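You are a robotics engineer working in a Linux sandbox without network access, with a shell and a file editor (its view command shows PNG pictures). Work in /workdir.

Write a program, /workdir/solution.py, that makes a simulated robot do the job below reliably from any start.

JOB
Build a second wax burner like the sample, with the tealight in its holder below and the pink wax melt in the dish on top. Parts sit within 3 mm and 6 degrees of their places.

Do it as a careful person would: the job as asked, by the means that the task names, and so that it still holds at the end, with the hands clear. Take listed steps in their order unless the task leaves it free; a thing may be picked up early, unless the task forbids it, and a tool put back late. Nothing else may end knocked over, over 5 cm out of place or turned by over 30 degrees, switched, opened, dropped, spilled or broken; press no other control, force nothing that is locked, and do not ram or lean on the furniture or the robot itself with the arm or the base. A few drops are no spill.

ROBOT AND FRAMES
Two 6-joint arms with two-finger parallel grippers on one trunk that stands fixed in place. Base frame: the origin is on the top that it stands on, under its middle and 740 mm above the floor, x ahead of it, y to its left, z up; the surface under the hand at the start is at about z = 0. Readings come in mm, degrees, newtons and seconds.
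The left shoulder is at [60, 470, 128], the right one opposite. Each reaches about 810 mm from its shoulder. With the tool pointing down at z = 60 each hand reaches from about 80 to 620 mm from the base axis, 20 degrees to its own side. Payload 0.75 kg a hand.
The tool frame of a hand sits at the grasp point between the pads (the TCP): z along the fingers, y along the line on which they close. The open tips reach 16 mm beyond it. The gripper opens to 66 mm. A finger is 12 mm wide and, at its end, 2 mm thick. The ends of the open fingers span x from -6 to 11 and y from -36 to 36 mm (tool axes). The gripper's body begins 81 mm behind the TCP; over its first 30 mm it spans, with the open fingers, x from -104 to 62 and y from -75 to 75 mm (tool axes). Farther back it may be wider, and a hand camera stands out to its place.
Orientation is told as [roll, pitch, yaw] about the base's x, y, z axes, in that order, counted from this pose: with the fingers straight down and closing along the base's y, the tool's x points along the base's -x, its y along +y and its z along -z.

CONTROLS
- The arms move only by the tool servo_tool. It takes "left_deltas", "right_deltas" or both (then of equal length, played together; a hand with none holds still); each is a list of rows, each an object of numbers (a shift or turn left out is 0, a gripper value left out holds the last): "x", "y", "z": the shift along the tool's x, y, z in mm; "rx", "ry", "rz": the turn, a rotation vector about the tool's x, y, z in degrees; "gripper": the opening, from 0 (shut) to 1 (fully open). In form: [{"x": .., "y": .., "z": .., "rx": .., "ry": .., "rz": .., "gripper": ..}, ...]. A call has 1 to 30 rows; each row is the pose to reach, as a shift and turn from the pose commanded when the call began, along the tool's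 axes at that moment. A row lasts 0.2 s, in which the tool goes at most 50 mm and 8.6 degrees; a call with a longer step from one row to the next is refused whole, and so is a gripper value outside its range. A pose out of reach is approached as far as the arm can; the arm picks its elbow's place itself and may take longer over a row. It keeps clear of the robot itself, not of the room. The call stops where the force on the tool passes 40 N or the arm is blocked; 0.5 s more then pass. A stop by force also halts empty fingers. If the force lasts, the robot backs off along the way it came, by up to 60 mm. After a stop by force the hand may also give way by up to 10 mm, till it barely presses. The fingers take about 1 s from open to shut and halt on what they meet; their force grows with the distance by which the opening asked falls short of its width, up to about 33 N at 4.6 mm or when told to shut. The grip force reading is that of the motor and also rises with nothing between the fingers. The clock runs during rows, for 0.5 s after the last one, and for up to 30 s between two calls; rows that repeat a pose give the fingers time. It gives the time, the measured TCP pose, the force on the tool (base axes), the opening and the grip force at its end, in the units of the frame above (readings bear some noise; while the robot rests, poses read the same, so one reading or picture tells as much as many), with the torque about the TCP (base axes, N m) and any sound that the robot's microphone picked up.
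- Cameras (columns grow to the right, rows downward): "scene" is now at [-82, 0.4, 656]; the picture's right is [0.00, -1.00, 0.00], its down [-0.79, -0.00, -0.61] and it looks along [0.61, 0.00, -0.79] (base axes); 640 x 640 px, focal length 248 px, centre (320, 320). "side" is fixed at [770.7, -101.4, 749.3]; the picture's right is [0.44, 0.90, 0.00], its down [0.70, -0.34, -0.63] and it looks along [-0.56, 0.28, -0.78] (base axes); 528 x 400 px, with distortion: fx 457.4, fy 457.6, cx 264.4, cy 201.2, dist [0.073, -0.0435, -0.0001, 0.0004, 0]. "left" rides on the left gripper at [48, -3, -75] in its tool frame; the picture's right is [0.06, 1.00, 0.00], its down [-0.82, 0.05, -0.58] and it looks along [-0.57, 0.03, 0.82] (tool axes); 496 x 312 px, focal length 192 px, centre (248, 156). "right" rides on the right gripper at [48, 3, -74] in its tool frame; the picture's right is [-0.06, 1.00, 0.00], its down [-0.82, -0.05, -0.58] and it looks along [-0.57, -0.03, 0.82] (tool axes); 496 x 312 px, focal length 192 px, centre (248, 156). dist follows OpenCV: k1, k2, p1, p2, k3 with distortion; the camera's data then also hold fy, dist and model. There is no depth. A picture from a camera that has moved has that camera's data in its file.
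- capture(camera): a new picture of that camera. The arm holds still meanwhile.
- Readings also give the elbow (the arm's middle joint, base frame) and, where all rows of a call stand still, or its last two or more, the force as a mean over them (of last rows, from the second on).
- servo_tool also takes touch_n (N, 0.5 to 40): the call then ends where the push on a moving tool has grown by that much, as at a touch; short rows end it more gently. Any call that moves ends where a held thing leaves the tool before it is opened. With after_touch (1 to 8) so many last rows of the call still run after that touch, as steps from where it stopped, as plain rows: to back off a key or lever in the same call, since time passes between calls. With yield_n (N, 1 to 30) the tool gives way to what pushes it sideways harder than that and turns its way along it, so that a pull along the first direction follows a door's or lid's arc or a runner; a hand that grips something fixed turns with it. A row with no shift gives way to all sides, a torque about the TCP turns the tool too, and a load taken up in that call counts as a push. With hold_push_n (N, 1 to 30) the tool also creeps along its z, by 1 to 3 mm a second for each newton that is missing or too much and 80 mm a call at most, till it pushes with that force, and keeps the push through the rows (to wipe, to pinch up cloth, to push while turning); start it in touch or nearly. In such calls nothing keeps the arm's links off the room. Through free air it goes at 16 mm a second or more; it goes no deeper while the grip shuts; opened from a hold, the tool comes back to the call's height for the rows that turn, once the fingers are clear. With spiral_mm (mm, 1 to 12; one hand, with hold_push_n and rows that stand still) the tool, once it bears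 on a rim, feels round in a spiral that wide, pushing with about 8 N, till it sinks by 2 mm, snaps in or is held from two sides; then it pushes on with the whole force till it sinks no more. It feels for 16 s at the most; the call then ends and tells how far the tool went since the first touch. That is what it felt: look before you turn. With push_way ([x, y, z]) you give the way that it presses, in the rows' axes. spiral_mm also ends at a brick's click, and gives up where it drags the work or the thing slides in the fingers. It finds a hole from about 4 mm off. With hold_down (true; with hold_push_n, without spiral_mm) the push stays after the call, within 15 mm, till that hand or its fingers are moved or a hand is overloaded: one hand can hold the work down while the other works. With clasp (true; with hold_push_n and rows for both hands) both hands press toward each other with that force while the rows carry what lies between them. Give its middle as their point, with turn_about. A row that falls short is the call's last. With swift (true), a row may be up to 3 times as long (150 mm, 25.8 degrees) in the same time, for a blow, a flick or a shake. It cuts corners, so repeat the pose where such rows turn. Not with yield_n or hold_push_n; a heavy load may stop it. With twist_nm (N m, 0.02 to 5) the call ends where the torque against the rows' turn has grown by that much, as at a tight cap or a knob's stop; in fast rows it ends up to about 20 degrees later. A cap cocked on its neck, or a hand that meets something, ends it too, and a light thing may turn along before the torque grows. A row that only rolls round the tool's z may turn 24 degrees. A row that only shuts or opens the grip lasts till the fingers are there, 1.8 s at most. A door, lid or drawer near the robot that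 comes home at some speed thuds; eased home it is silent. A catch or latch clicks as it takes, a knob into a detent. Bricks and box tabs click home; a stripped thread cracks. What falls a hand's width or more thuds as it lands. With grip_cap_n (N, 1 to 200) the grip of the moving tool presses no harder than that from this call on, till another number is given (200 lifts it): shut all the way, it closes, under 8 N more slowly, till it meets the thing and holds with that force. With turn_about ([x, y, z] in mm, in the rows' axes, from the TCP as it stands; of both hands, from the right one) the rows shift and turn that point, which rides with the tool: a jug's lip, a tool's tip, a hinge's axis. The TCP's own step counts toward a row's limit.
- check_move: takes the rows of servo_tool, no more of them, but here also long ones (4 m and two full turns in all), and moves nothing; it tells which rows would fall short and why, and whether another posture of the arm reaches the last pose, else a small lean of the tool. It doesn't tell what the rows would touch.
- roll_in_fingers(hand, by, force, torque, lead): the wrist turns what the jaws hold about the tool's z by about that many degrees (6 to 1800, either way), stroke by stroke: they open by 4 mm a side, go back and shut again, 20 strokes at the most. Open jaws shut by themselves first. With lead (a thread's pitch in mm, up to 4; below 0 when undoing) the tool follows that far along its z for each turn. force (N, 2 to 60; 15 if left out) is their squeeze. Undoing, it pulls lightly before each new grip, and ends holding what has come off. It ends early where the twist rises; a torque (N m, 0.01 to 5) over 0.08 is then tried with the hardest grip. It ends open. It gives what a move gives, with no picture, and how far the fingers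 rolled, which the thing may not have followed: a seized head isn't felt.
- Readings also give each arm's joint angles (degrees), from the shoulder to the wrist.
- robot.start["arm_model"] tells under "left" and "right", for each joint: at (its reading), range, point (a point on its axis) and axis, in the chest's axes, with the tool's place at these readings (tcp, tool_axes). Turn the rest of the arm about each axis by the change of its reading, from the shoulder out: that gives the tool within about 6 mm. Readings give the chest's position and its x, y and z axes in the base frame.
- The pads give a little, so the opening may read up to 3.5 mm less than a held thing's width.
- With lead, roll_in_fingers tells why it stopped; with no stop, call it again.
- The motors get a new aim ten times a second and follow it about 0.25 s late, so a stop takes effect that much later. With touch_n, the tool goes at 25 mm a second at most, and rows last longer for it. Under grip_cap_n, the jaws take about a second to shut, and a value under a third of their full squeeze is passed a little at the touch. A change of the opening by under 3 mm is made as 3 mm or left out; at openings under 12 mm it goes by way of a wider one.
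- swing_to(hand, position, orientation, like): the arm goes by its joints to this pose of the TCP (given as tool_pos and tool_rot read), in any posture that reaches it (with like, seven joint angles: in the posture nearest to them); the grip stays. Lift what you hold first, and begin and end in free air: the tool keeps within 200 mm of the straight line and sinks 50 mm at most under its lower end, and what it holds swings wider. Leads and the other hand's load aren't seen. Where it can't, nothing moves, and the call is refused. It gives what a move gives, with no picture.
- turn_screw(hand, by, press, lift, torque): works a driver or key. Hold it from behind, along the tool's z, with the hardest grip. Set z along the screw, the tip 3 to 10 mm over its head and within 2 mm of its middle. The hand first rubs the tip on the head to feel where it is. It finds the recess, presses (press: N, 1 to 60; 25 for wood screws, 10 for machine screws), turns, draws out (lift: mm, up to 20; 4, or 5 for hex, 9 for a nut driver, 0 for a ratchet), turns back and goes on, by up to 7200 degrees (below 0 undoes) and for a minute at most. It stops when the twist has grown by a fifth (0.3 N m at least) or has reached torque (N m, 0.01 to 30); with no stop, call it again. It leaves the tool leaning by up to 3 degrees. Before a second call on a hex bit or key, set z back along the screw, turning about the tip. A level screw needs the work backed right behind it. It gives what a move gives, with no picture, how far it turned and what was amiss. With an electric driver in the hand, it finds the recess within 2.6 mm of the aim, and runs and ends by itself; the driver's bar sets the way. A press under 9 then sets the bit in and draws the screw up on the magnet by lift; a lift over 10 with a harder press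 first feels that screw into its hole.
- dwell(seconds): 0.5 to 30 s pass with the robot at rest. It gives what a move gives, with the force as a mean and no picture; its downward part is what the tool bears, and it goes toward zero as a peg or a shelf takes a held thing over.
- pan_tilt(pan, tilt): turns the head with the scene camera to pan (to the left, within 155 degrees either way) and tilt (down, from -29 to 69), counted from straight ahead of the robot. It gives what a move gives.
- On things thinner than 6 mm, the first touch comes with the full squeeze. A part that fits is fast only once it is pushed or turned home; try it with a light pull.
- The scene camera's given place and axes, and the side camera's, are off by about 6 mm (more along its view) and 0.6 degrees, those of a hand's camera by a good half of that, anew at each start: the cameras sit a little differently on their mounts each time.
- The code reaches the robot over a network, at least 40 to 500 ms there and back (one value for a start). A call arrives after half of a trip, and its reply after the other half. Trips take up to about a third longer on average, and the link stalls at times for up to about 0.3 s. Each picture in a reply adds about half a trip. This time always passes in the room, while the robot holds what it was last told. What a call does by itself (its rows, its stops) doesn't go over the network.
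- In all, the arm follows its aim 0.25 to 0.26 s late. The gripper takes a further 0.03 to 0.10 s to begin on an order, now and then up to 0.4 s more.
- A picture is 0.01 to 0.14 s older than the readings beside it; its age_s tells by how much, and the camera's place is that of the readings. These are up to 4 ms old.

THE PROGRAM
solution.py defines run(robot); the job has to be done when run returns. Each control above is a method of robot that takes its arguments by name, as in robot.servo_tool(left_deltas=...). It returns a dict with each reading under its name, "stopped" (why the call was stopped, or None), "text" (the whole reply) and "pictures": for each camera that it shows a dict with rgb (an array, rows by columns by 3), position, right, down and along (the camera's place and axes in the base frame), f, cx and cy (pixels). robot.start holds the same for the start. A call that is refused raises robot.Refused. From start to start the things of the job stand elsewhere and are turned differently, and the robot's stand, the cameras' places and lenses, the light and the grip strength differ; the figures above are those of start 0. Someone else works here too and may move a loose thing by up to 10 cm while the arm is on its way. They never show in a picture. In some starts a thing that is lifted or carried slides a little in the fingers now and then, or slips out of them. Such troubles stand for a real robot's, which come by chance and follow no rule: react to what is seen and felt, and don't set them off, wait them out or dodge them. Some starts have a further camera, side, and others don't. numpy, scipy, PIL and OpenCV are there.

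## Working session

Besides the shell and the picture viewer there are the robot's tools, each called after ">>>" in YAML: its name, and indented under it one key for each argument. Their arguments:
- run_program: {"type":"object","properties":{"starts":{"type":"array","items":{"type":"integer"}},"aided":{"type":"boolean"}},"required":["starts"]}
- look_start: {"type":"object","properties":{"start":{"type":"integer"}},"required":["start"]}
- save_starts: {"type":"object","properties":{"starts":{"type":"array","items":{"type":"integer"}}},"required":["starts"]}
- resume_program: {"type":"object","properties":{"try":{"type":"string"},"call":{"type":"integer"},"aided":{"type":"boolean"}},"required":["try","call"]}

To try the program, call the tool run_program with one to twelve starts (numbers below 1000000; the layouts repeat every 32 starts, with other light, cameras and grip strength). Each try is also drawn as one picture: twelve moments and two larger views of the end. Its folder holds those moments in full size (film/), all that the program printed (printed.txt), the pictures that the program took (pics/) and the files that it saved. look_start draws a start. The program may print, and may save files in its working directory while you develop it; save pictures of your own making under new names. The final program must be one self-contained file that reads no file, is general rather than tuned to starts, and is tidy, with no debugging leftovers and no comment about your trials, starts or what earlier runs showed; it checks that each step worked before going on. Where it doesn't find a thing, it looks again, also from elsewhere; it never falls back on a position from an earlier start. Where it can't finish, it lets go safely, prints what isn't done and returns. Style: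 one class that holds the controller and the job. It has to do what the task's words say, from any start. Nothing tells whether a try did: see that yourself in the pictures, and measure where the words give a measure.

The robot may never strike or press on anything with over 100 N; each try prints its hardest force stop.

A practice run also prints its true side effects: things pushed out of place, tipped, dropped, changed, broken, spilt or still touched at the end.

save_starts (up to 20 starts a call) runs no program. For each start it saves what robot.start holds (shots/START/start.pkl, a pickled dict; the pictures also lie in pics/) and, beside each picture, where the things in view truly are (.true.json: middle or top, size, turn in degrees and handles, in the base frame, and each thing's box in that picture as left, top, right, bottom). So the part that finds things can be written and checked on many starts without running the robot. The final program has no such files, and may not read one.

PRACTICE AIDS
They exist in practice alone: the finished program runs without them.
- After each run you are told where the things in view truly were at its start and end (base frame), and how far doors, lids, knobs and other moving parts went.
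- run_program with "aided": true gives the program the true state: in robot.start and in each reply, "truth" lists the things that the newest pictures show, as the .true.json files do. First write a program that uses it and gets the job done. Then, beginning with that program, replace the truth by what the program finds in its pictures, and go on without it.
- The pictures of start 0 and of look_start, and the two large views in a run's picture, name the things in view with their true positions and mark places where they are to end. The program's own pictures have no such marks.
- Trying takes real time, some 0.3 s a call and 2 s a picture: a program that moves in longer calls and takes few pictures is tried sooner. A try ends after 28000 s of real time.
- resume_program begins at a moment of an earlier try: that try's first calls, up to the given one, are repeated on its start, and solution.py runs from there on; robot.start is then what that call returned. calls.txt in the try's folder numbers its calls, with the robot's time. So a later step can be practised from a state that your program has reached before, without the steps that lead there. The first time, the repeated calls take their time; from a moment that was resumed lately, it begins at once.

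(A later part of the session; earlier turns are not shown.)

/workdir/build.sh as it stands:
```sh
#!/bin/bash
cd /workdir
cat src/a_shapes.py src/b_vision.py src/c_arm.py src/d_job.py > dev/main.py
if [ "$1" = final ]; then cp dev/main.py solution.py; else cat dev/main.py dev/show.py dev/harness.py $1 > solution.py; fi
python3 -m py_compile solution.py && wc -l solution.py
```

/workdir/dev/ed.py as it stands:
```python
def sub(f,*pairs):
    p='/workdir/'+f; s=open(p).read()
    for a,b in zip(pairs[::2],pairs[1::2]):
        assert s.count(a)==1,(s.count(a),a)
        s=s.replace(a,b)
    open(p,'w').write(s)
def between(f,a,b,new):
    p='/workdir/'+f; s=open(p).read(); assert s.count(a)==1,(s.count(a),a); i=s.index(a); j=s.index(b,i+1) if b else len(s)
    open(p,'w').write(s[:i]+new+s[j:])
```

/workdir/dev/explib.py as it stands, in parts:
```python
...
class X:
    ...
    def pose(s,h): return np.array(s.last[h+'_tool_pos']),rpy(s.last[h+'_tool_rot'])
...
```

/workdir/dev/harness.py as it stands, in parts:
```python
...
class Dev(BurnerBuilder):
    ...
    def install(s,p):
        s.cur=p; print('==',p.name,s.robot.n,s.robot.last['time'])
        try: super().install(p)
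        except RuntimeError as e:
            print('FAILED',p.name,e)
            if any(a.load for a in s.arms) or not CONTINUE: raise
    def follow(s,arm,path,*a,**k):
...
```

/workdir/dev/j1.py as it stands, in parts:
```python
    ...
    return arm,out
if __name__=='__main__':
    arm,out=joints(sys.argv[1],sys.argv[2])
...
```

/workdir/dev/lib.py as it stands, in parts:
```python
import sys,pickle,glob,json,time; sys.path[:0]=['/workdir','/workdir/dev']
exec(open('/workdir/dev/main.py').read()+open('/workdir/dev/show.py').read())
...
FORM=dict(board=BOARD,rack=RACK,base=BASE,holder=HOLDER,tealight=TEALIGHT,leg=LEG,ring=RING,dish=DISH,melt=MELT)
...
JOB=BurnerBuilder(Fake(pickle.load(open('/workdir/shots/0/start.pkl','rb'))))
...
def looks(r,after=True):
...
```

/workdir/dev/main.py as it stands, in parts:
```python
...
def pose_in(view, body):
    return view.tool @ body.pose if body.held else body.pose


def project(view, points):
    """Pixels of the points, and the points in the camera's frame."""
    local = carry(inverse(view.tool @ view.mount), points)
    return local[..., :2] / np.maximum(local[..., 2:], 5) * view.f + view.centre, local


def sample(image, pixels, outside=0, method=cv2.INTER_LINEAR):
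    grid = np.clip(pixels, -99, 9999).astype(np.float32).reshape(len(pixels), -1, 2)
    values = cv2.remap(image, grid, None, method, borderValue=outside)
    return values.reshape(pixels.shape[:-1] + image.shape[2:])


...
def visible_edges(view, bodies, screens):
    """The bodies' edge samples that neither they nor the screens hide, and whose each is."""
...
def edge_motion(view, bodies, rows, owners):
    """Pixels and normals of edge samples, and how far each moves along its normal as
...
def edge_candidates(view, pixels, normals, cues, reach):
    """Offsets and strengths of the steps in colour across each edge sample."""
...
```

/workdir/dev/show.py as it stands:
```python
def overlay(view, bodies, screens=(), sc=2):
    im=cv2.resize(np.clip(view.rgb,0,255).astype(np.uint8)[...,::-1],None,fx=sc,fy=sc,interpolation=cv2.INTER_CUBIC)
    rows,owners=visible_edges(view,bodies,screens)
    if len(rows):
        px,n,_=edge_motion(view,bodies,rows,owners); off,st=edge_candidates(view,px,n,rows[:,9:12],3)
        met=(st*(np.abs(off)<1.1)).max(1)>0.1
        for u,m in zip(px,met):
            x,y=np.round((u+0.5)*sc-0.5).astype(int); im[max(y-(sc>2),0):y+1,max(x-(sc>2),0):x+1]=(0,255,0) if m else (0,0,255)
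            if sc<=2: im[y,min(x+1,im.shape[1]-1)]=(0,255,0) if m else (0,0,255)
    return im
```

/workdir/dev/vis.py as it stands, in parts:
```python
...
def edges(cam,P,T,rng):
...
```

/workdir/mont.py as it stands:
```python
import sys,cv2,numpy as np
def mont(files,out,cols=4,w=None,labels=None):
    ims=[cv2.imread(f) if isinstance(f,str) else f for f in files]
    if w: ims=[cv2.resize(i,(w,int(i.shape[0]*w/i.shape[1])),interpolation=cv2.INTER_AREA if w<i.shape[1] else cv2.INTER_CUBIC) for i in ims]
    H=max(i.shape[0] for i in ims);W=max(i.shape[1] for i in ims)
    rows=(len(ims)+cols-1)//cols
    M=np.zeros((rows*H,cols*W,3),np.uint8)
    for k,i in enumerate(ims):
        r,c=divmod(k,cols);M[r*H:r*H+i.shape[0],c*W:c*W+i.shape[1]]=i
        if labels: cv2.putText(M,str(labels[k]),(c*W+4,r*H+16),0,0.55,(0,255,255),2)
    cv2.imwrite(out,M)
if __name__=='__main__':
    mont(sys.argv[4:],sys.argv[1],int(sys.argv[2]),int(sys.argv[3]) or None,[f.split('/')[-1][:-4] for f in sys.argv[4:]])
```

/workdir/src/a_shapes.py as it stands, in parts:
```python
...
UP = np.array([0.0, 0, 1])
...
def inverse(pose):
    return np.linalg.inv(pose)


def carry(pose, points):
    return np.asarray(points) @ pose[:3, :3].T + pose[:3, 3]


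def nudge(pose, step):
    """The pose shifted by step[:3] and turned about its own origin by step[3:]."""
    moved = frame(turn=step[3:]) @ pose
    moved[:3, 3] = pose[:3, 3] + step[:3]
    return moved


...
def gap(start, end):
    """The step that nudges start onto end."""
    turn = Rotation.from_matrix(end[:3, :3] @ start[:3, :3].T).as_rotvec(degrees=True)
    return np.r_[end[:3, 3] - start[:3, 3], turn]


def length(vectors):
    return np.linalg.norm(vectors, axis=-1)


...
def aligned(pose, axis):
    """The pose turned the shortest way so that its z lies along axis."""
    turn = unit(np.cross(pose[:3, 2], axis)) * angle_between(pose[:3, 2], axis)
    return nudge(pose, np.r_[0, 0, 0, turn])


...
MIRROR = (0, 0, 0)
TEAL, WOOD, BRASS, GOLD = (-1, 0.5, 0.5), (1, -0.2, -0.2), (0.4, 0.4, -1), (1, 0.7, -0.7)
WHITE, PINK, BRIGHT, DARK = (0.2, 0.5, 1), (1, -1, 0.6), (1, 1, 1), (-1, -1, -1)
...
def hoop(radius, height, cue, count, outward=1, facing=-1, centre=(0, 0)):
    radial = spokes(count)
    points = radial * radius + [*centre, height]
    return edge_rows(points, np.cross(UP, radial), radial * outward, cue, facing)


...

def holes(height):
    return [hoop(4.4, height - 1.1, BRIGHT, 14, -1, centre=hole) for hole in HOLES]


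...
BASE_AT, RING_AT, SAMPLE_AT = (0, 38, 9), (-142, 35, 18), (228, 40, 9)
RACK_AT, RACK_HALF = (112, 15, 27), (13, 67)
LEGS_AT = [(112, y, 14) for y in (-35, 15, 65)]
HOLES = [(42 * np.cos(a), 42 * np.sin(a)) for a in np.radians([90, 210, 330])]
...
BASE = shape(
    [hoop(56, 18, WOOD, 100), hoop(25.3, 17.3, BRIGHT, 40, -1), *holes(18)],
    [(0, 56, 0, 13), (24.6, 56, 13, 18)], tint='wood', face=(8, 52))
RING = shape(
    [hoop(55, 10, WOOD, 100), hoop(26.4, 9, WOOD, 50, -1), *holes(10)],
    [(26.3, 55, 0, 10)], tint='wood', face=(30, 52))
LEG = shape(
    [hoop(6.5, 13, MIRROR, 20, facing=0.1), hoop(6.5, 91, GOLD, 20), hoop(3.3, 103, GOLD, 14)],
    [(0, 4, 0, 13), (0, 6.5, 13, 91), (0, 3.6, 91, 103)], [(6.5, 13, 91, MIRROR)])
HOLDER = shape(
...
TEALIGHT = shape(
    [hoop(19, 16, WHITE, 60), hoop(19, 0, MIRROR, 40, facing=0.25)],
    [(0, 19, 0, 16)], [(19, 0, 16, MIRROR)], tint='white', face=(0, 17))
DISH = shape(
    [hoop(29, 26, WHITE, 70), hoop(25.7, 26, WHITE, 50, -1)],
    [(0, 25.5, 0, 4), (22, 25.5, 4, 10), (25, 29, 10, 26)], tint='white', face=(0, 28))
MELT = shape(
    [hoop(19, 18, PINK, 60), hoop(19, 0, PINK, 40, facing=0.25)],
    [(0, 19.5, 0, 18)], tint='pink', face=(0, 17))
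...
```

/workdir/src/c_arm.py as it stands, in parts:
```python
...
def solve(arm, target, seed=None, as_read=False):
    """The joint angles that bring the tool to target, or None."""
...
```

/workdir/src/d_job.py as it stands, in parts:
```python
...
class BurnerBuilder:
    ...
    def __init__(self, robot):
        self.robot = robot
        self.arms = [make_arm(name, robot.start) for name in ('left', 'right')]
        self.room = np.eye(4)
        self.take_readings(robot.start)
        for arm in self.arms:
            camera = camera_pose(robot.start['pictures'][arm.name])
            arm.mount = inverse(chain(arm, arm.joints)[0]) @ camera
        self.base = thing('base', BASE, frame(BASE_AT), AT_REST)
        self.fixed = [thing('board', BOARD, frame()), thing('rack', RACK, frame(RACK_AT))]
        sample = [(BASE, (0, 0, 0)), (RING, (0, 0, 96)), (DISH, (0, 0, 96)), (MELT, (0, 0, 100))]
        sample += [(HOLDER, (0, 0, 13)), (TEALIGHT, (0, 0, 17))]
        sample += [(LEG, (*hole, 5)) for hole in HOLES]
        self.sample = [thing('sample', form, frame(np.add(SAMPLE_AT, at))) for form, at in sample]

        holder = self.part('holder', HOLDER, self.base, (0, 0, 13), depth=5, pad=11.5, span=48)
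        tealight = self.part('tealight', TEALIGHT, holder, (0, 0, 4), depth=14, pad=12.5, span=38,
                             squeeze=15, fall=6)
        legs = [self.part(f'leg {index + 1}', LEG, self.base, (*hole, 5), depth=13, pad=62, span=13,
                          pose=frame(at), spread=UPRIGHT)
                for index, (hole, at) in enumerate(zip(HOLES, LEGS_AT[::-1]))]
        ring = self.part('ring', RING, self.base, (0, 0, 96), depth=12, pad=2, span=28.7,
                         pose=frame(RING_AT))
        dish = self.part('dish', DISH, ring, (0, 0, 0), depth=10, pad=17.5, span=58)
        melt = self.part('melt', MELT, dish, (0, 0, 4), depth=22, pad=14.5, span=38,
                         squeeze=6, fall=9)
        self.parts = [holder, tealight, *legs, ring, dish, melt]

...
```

View /workdir/pics/z.png

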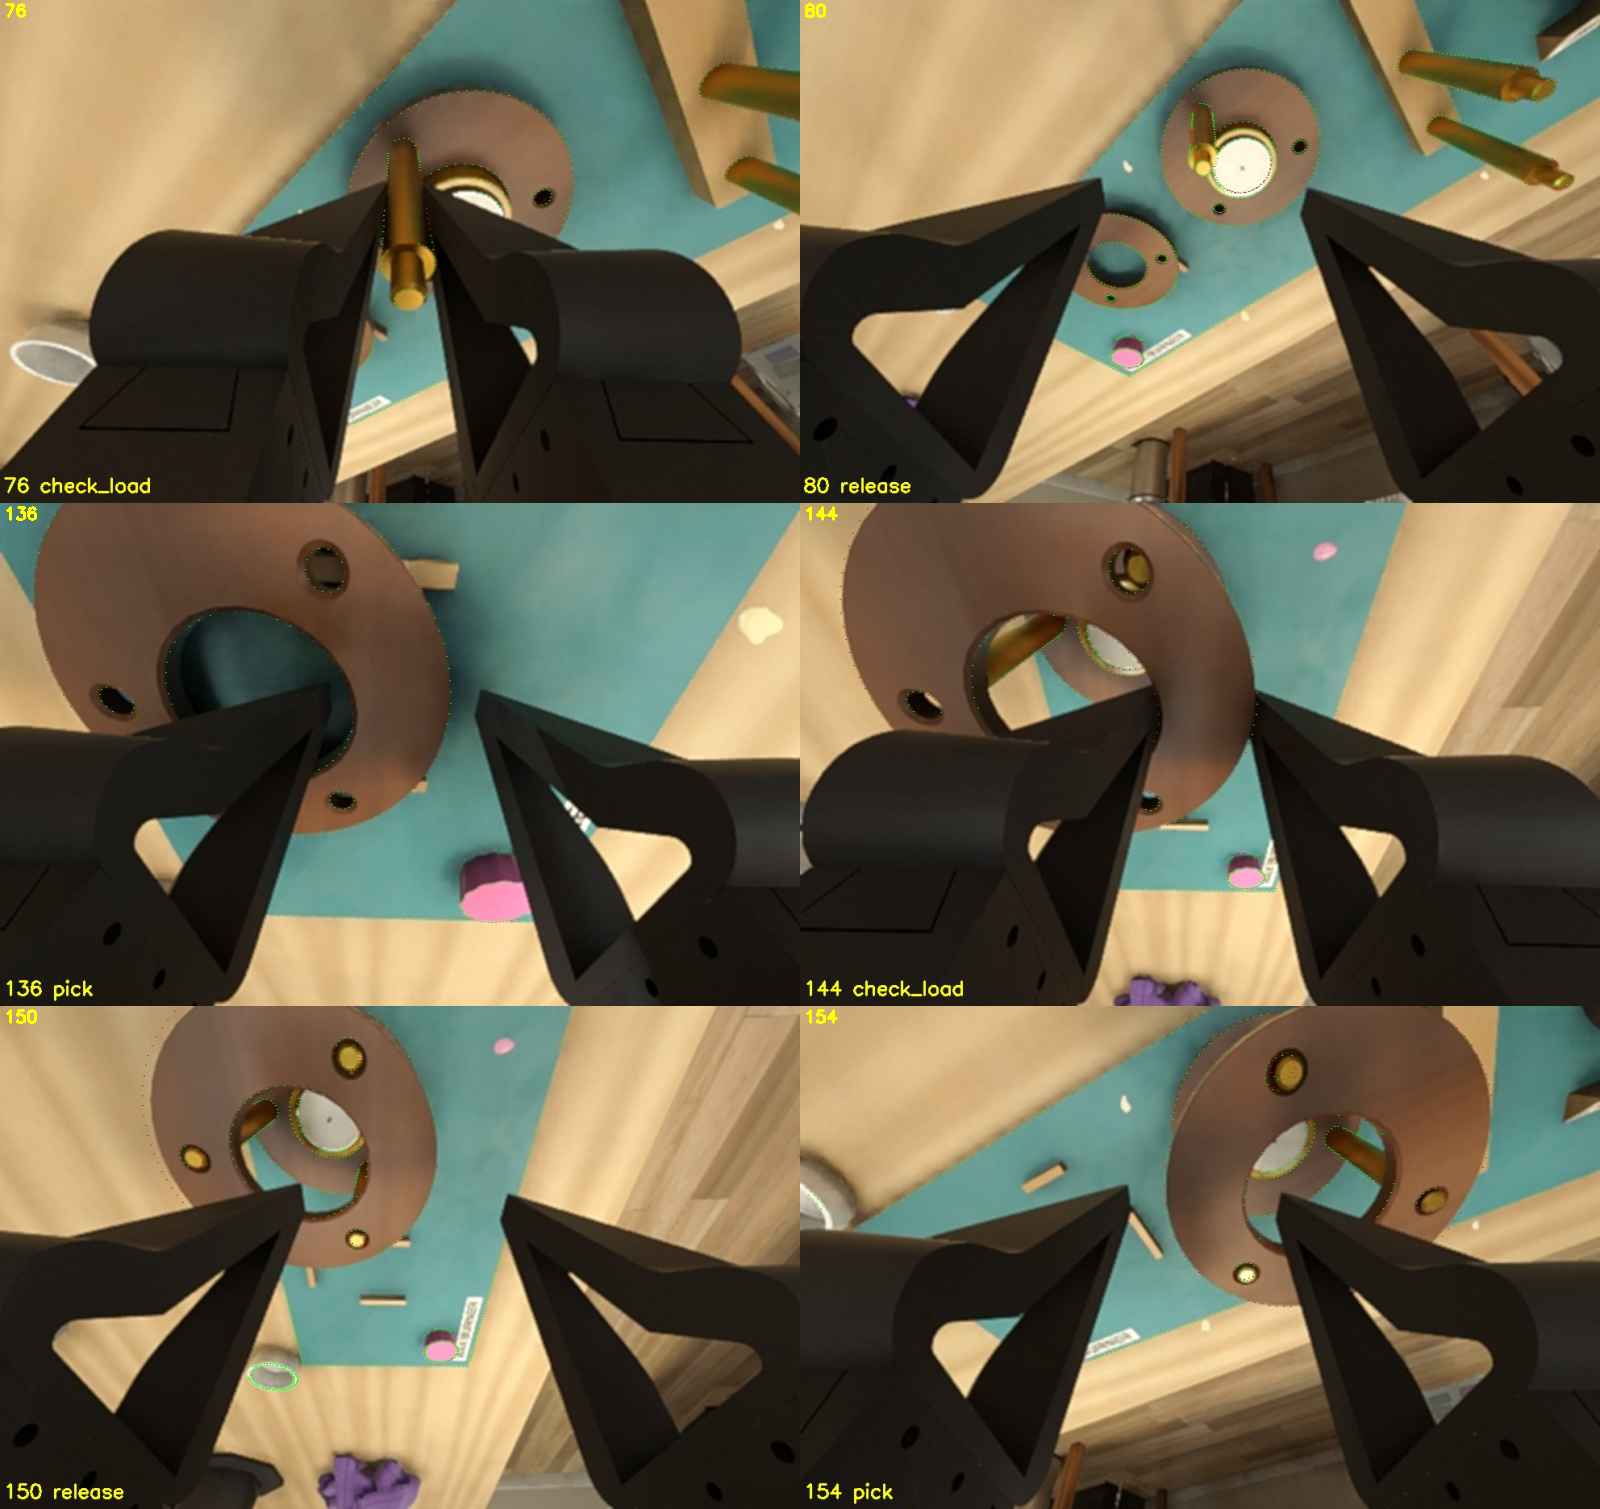

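```bash
cd /workdir && cat > dev/ba.py <<'E'
# bundle adjustment of shape parameters over looks: ba.py run...
from lib import *
import scipy.sparse as sp, scipy.sparse.linalg as spl
NAME={id(v):k for k,v in FORM.items()}
def groups(form,local,along):
    n=NAME[id(form)]; out=[]
    for p,a in zip(local,along):
        if n in('board','rack'): out.append((n,'x' if abs(a[1])>.5 else 'y'))
        elif abs(a[2])>.9: out.append((n,'flank'))
        elif n in('base','ring') and 36<np.hypot(*p[:2])<48: out.append((n,'hole'))
        else:
            e=form.edges[np.argmin(length(form.edges[:,:3]-p))]
            out.append((n,f'r{np.hypot(*e[:2]):.1f} z{e[2]:.1f}'))
    return out
FIXZ={('board','x'),('board','y'),('base','r56.0 z18.0'),('ring','r55.0 z10.0')}
def run(runs,only=None):
    P={}; sig=[]; 
    def par(key,s):
        if key not in P: P[key]=len(sig); sig.extend(s)
        return P[key]
    V=[]
    for r in runs:
        ep={}; last={}
        for n,(v,B) in looks(r).items():
            if only and not only(r,n): continue
            keys=[];k=0
            for b in B:
                if b.name=='sample': key=('sample',k); k+=1
                elif b.name in('board','rack'): key=(b.name,)
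                else:
                    state=(b.held,v.who if b.name=='base' or b.held else 0)
                    if b.name=='base' or b.held: key=(r,b.name,n,b.held)
                    else:
                        if b.name not in last or length((last[b.name]-b.pose)[:3,3])>8: ep[b.name]=n
                        key=(r,b.name,ep[b.name],False); 
                    last[b.name]=b.pose
                keys.append(key)
            V.append((r,n,v,B,keys))
    pose0={}
    for r,n,v,B,keys in V:
        for b,key in zip(B,keys):
            if key not in pose0 or b.match>0: pose0[key]=b.pose if b.held or key[0]=='sample' or b.spread is None else (aligned(b.pose,UP) if b.pose[2,2]>.995 else b.pose)
            if b.name=='board': s=[1e-3]*6
            elif b.name=='rack': s=[1,1,1e-3,1e-3,1e-3,.01]
            elif b.name=='sample': s=[1,1,1e-3 if key[1]==0 else 3,.01,.01,3 if key[1]<2 else .01]
            elif b.held: s=[1.5,1,2,1,2,1]
            elif b.name=='base': s=[1,1,1e-3,1e-3,1e-3,.5]
            else:
                z=b.pose[2,3]; rest=min(abs(z-l) for l in(0,9,14,18))<.01 and length(b.pose[:2,3]-BASE_AT[:2])>60
                s=[2,2,1e-3 if rest else 3]+([.5,.5] if b.shape is LEG else [.01,.01] if pose0[key][2,2]>.999 else [3,3])+[1]
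            par(key,s)
        par((r,n),[2,2,2,.5,.5,.5])
    x=None; tool0={(r,n):v.tool for r,n,v,B,k in V}
    for it,blur in enumerate([3,2,1.5,1,.7,.5,.3,.3]):
        I=[];J=[];D=[];res=[];W=[];G=[];row=0
        get=lambda key,m:(x[P[key]:P[key]+m] if x is not None and key in P and P[key]<len(x) else np.zeros(m))
        for r,n,v,B,keys in V:
            v.tool=nudge(tool0[r,n],get((r,n),6))
            for b,key in zip(B,keys): b.pose=nudge(pose0[key],get(key,6))
            rows,own=visible_edges(v,B,JOB.sample[4:])
            if not len(rows): continue
            g=[None]*len(rows); ax=np.zeros((len(rows),3))
            for i,b in enumerate(B):
                m=np.flatnonzero(own==i)
                if len(m):
                    T=pose_in(v,b); ax[m]=T[:3,2]
                    for j,q in zip(m,groups(b.shape,carry(inverse(T),rows[m,:3]),rows[m,3:6]@T[:3,:3])): g[j]=q
            gi=np.array([par(q,[1e-3 if q[0]=='board' else 1, 1e-3 if q in FIXZ or q[1]=='flank' else 2]) for q in g])
            d=np.array([get(q,2) for q in g]); rows[:,:3]+=rows[:,6:9]*d[:,:1]+ax*d[:,1:]
            px,nm,mo=edge_motion(v,B,rows,own)
            jr=((project(v,rows[:,:3]+.1*rows[:,6:9])[0]-px)*nm).sum(1)*10; jz=((project(v,rows[:,:3]+.1*ax)[0]-px)*nm).sum(1)*10
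            off,st=edge_candidates(v,px,nm,rows[:,9:12],np.ceil(2.5*blur+2))
            var=blur**2+.5; vo=st*np.exp(-off**2/2/var); tot=vo.sum(1)+1e-9; e=(vo*off).sum(1)/tot; w=tot/(tot+.08)/var
            cols=np.c_[np.tile(P[r,n]+np.arange(6),(len(rows),1)),np.array([P[k] for k in keys])[own][:,None]+np.arange(6),gi,gi+1]
            val=np.c_[mo[:,:6],np.take_along_axis(mo,6+6*own[:,None]+np.arange(6),1),jr,jz]
            I.append(np.repeat(row+np.arange(len(rows)),14));J.append(cols.ravel());D.append(val.ravel());res.append(e);W.append(w);row+=len(rows)
            G+=list(zip(g,(st*(np.abs(off)<1.1)).max(1)>.1,e))
        A=sp.csr_matrix((np.concatenate(D),(np.concatenate(I),np.concatenate(J))),shape=(row,len(sig))); w=np.concatenate(W); e=np.concatenate(res)
        x=np.r_[x if x is not None else [],np.zeros(len(sig)-(0 if x is None else len(x)))]
        S=1/np.array(sig)**2; H=(A.T@sp.diags(w)@A+sp.diags(S)).tocsc()
        x=x+spl.spsolve(H,A.T@(w*e)-S*x)
    lu=spl.splu(H); sd=lambda i:np.sqrt(lu.solve(np.eye(1,len(x),i)[0])[i])
    for q in sorted({g[0] for g in G}):
        m=[g[1] for g in G if g[0]==q]; i=P[q]; print(q,f'dr {x[i]:.2f}±{sd(i):.2f} dz {x[i+1]:.2f}±{sd(i+1):.2f} n {len(m)} match {np.mean(m):.2f}')
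    for key in pose0:
        if len(key)==4 and (key[1]=='base' or key[3]): continue
        T=nudge(pose0[key],x[P[key]:P[key]+6]); print(key,T[:3,3],gap(np.eye(4),T)[3:],f'sdz {sd(P[key]+2):.2f}')
    return V,P,x,pose0
if __name__=='__main__': run(sys.argv[1:])
E
python3 - <<'E'
import sys; sys.path.insert(0,'/workdir/dev')
from ed import *
sub('src/a_shapes.py',"[hoop(55, 10, WOOD, 100), hoop(26.4, 9, WOOD, 50, -1), *holes(10)]","[hoop(55, 10, MIRROR, 100), hoop(26.4, 9, MIRROR, 50, -1), *holes(10)]")
E
./build.sh && cd dev && time python3 ba.py 009
```

```text
1285 solution.py
('base', 'hole') dr -0.47±0.02 dz 0.95±0.08 n 659 match 0.89
('base', 'r25.3 z17.3') dr -0.51±0.05 dz 0.93±0.15 n 398 match 1.00
('base', 'r56.0 z18.0') dr -0.00±0.03 dz -0.00±0.00 n 2235 match 0.97
('board', 'x') dr 0.00±0.00 dz 0.00±0.00 n 495 match 0.96
('board', 'y') dr -0.00±0.00 dz -0.00±0.00 n 3414 match 1.00
('dish', 'r25.7 z26.0') dr 0.14±0.08 dz -0.46±0.39 n 162 match 0.95
('dish', 'r29.0 z26.0') dr 0.25±0.08 dz -0.41±0.39 n 229 match 1.00
('holder', 'r20.3 z18.0') dr 1.37±0.11 dz 0.20±0.30 n 183 match 0.95
('holder', 'r24.0 z18.0') dr 0.02±0.02 dz -0.06±0.21 n 1666 match 0.99
('leg', 'flank') dr -0.25±0.01 dz 0.00±0.00 n 2634 match 0.96
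('leg', 'r3.3 z103.0') dr -0.18±0.02 dz 0.37±0.12 n 748 match 0.82
('leg', 'r6.5 z13.0') dr -0.30±0.06 dz -0.75±0.17 n 501 match 0.99
('leg', 'r6.5 z91.0') dr 0.06±0.02 dz 1.19±0.13 n 707 match 0.66
('melt', 'r19.0 z0.0') dr -0.36±0.28 dz 4.42±0.35 n 208 match 0.79
('melt', 'r19.0 z18.0') dr 0.31±0.06 dz 0.42±0.18 n 745 match 0.98
('rack', 'x') dr 0.01±0.03 dz -0.65±0.14 n 672 match 1.00
('rack', 'y') dr 1.09±0.22 dz -1.14±0.40 n 71 match 1.00
('ring', 'hole') dr -1.11±0.02 dz 1.78±0.05 n 706 match 0.83
('ring', 'r26.4 z9.0') dr -0.51±0.02 dz 0.19±0.06 n 646 match 0.91
('ring', 'r55.0 z10.0') dr -0.18±0.03 dz 0.00±0.00 n 1520 match 0.98
('tealight', 'flank') dr 0.16±0.05 dz 0.00±0.00 n 129 match 0.90
('tealight', 'r19.0 z0.0') dr 0.12±0.27 dz -1.20±0.51 n 72 match 0.71
('tealight', 'r19.0 z16.0') dr 0.20±0.02 dz -1.52±0.22 n 1563 match 0.92
('board',) [ 0. -0. -0.] [-0. -0.  0.] sdz 0.00
('rack',) [112.04  15.15  27.  ] [ 0. -0.  0.] sdz 0.00
('sample', 0) [228.21  40.02   9.  ] [-0.  0.  0.] sdz 0.00
('sample', 1) [227.63  40.58 108.15] [0.   0.   0.17] sdz 0.18
('sample', 2) [228.06  40.51 106.15] [-0.  0. -0.] sdz 0.99
('sample', 3) [228.  40. 109.] [0. 0. 0.] sdz 3.00
('009', 'leg 1', 11, False) [112.06  65.24  14.  ] [-0.19 -0.11  0.  ] sdz 0.00
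('009', 'leg 2', 11, False) [112.17  15.44  14.  ] [-0.08 -0.13 -0.01] sdz 0.00
('009', 'leg 3', 11, False) [112.15 -34.45  14.  ] [-0.04 -0.17 -0.  ] sdz 0.00
('009', 'ring', 11, False) [-142.05   35.48   18.  ] [ 0.    0.   -0.36] sdz 0.00
('009', 'holder', 15, False) [-57.43 -61.66   9.  ] [-0.  0. -0.] sdz 0.00
('009', 'holder', 34, False) [ 0.14 38.6  22.  ] [-0.    0.   -0.03] sdz 0.22
('009', 'tealight', 38, False) [-275.96   11.86    9.  ] [ 0. -0. -0.] sdz 0.00
('009', 'dish', 38, False) [-298.97  137.48   -0.  ] [ 0.  0. -0.] sdz 0.00
('009', 'melt', 38, False) [-245.53  -60.85    9.  ] [-0.  0. -0.] sdz 0.00
('009', 'tealight', 58, False) [ 0.42 38.28 29.38] [-0.    0.   14.66] sdz 0.23
('009', 'leg 1', 80, False) [ 0.9  79.46 15.93] [-0.17 -0.02 89.13] sdz 0.14
('009', 'leg 2', 106, False) [-36.03  17.34  16.08] [ -0.03  -0.23 -15.66] sdz 0.18
('009', 'leg 3', 126, False) [36.92 16.26 15.64] [ -0.31  -0.26 -15.79] sdz 0.23
('009', 'ring', 150, False) [ -0.11  38.08 107.79] [-0.   -0.   -0.22] sdz 0.12
real	0m7.364s
user	0m7.067s
sys	0m0.323s
```

```bash
cd /workdir && cat > dev/p2.py <<'E'
import sys; sys.path.insert(0,'/workdir/dev')
from ed import *
sub('src/a_shapes.py',
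"""def holes(height):
    return [hoop(4.4, height - 1.1, BRIGHT, 14, -1, centre=hole) for hole in HOLES]""",
"""def holes(radius, height):
    return [hoop(radius, height, BRIGHT, 14, -1, centre=hole) for hole in HOLES]""",
"RACK_AT, RACK_HALF = (112, 15, 27), (13, 67)","RACK_AT, RACK_HALF = (112, 15, 26.2), (13, 68)",
"hoop(25.3, 17.3, BRIGHT, 40, -1), *holes(18)]","hoop(25.7, 18, BRIGHT, 40, -1), *holes(4.85, 17.7)]",
"hoop(26.4, 9, MIRROR, 50, -1), *holes(10)]","hoop(26.9, 9.2, MIRROR, 50, -1), *holes(5.3, 10)]",
"""[hoop(6.5, 13, MIRROR, 20, facing=0.1), hoop(6.5, 91, GOLD, 20), hoop(3.3, 103, GOLD, 14)],
    [(0, 4, 0, 13), (0, 6.5, 13, 91), (0, 3.6, 91, 103)], [(6.5, 13, 91, MIRROR)])""",
"""[hoop(6.3, 12, MIRROR, 20, facing=0.1), hoop(6.5, 92, MIRROR, 20), hoop(3.1, 103, GOLD, 14)],
    [(0, 4, 0, 12), (0, 6.5, 12, 92), (0, 3.4, 92, 103)], [(6.3, 12, 92, MIRROR)])""",
"[hoop(19, 16, WHITE, 60), hoop(19, 0, MIRROR, 40, facing=0.25)]","[hoop(19.2, 15.3, WHITE, 60), hoop(19, 0, MIRROR, 40, facing=0.25)]",
"[hoop(19, 18, PINK, 60), hoop(19, 0, PINK, 40, facing=0.25)]","[hoop(19.3, 18, PINK, 60), hoop(19, 0, MIRROR, 40, facing=0.25)]",
"hoop(29, 26, WHITE, 70), hoop(25.7, 26, WHITE, 50, -1)","hoop(29.2, 25.7, WHITE, 70), hoop(25.6, 25.7, WHITE, 50, -1)")
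sub('src/d_job.py',"(RING, (0, 0, 96)), (DISH, (0, 0, 96))","(RING, (0, 0, 98)), (DISH, (0, 0, 96))",
"(LEG, (*hole, 5)) for","(LEG, (*hole, 6)) for","self.base, (*hole, 5), depth=13","self.base, (*hole, 6), depth=12",
"self.base, (0, 0, 96), depth=12","self.base, (0, 0, 98), depth=11","ring, (0, 0, 0), depth=10","ring, (0, 0, -2), depth=12")
sub('dev/harness.py',"""            if any(a.load for a in s.arms) or not CONTINUE: raise""","""            if any(a.load for a in s.arms) or not CONTINUE or p.pose is None: raise""")
E
python3 dev/p2.py && ./build.sh
```

```text
1285 solution.py
```

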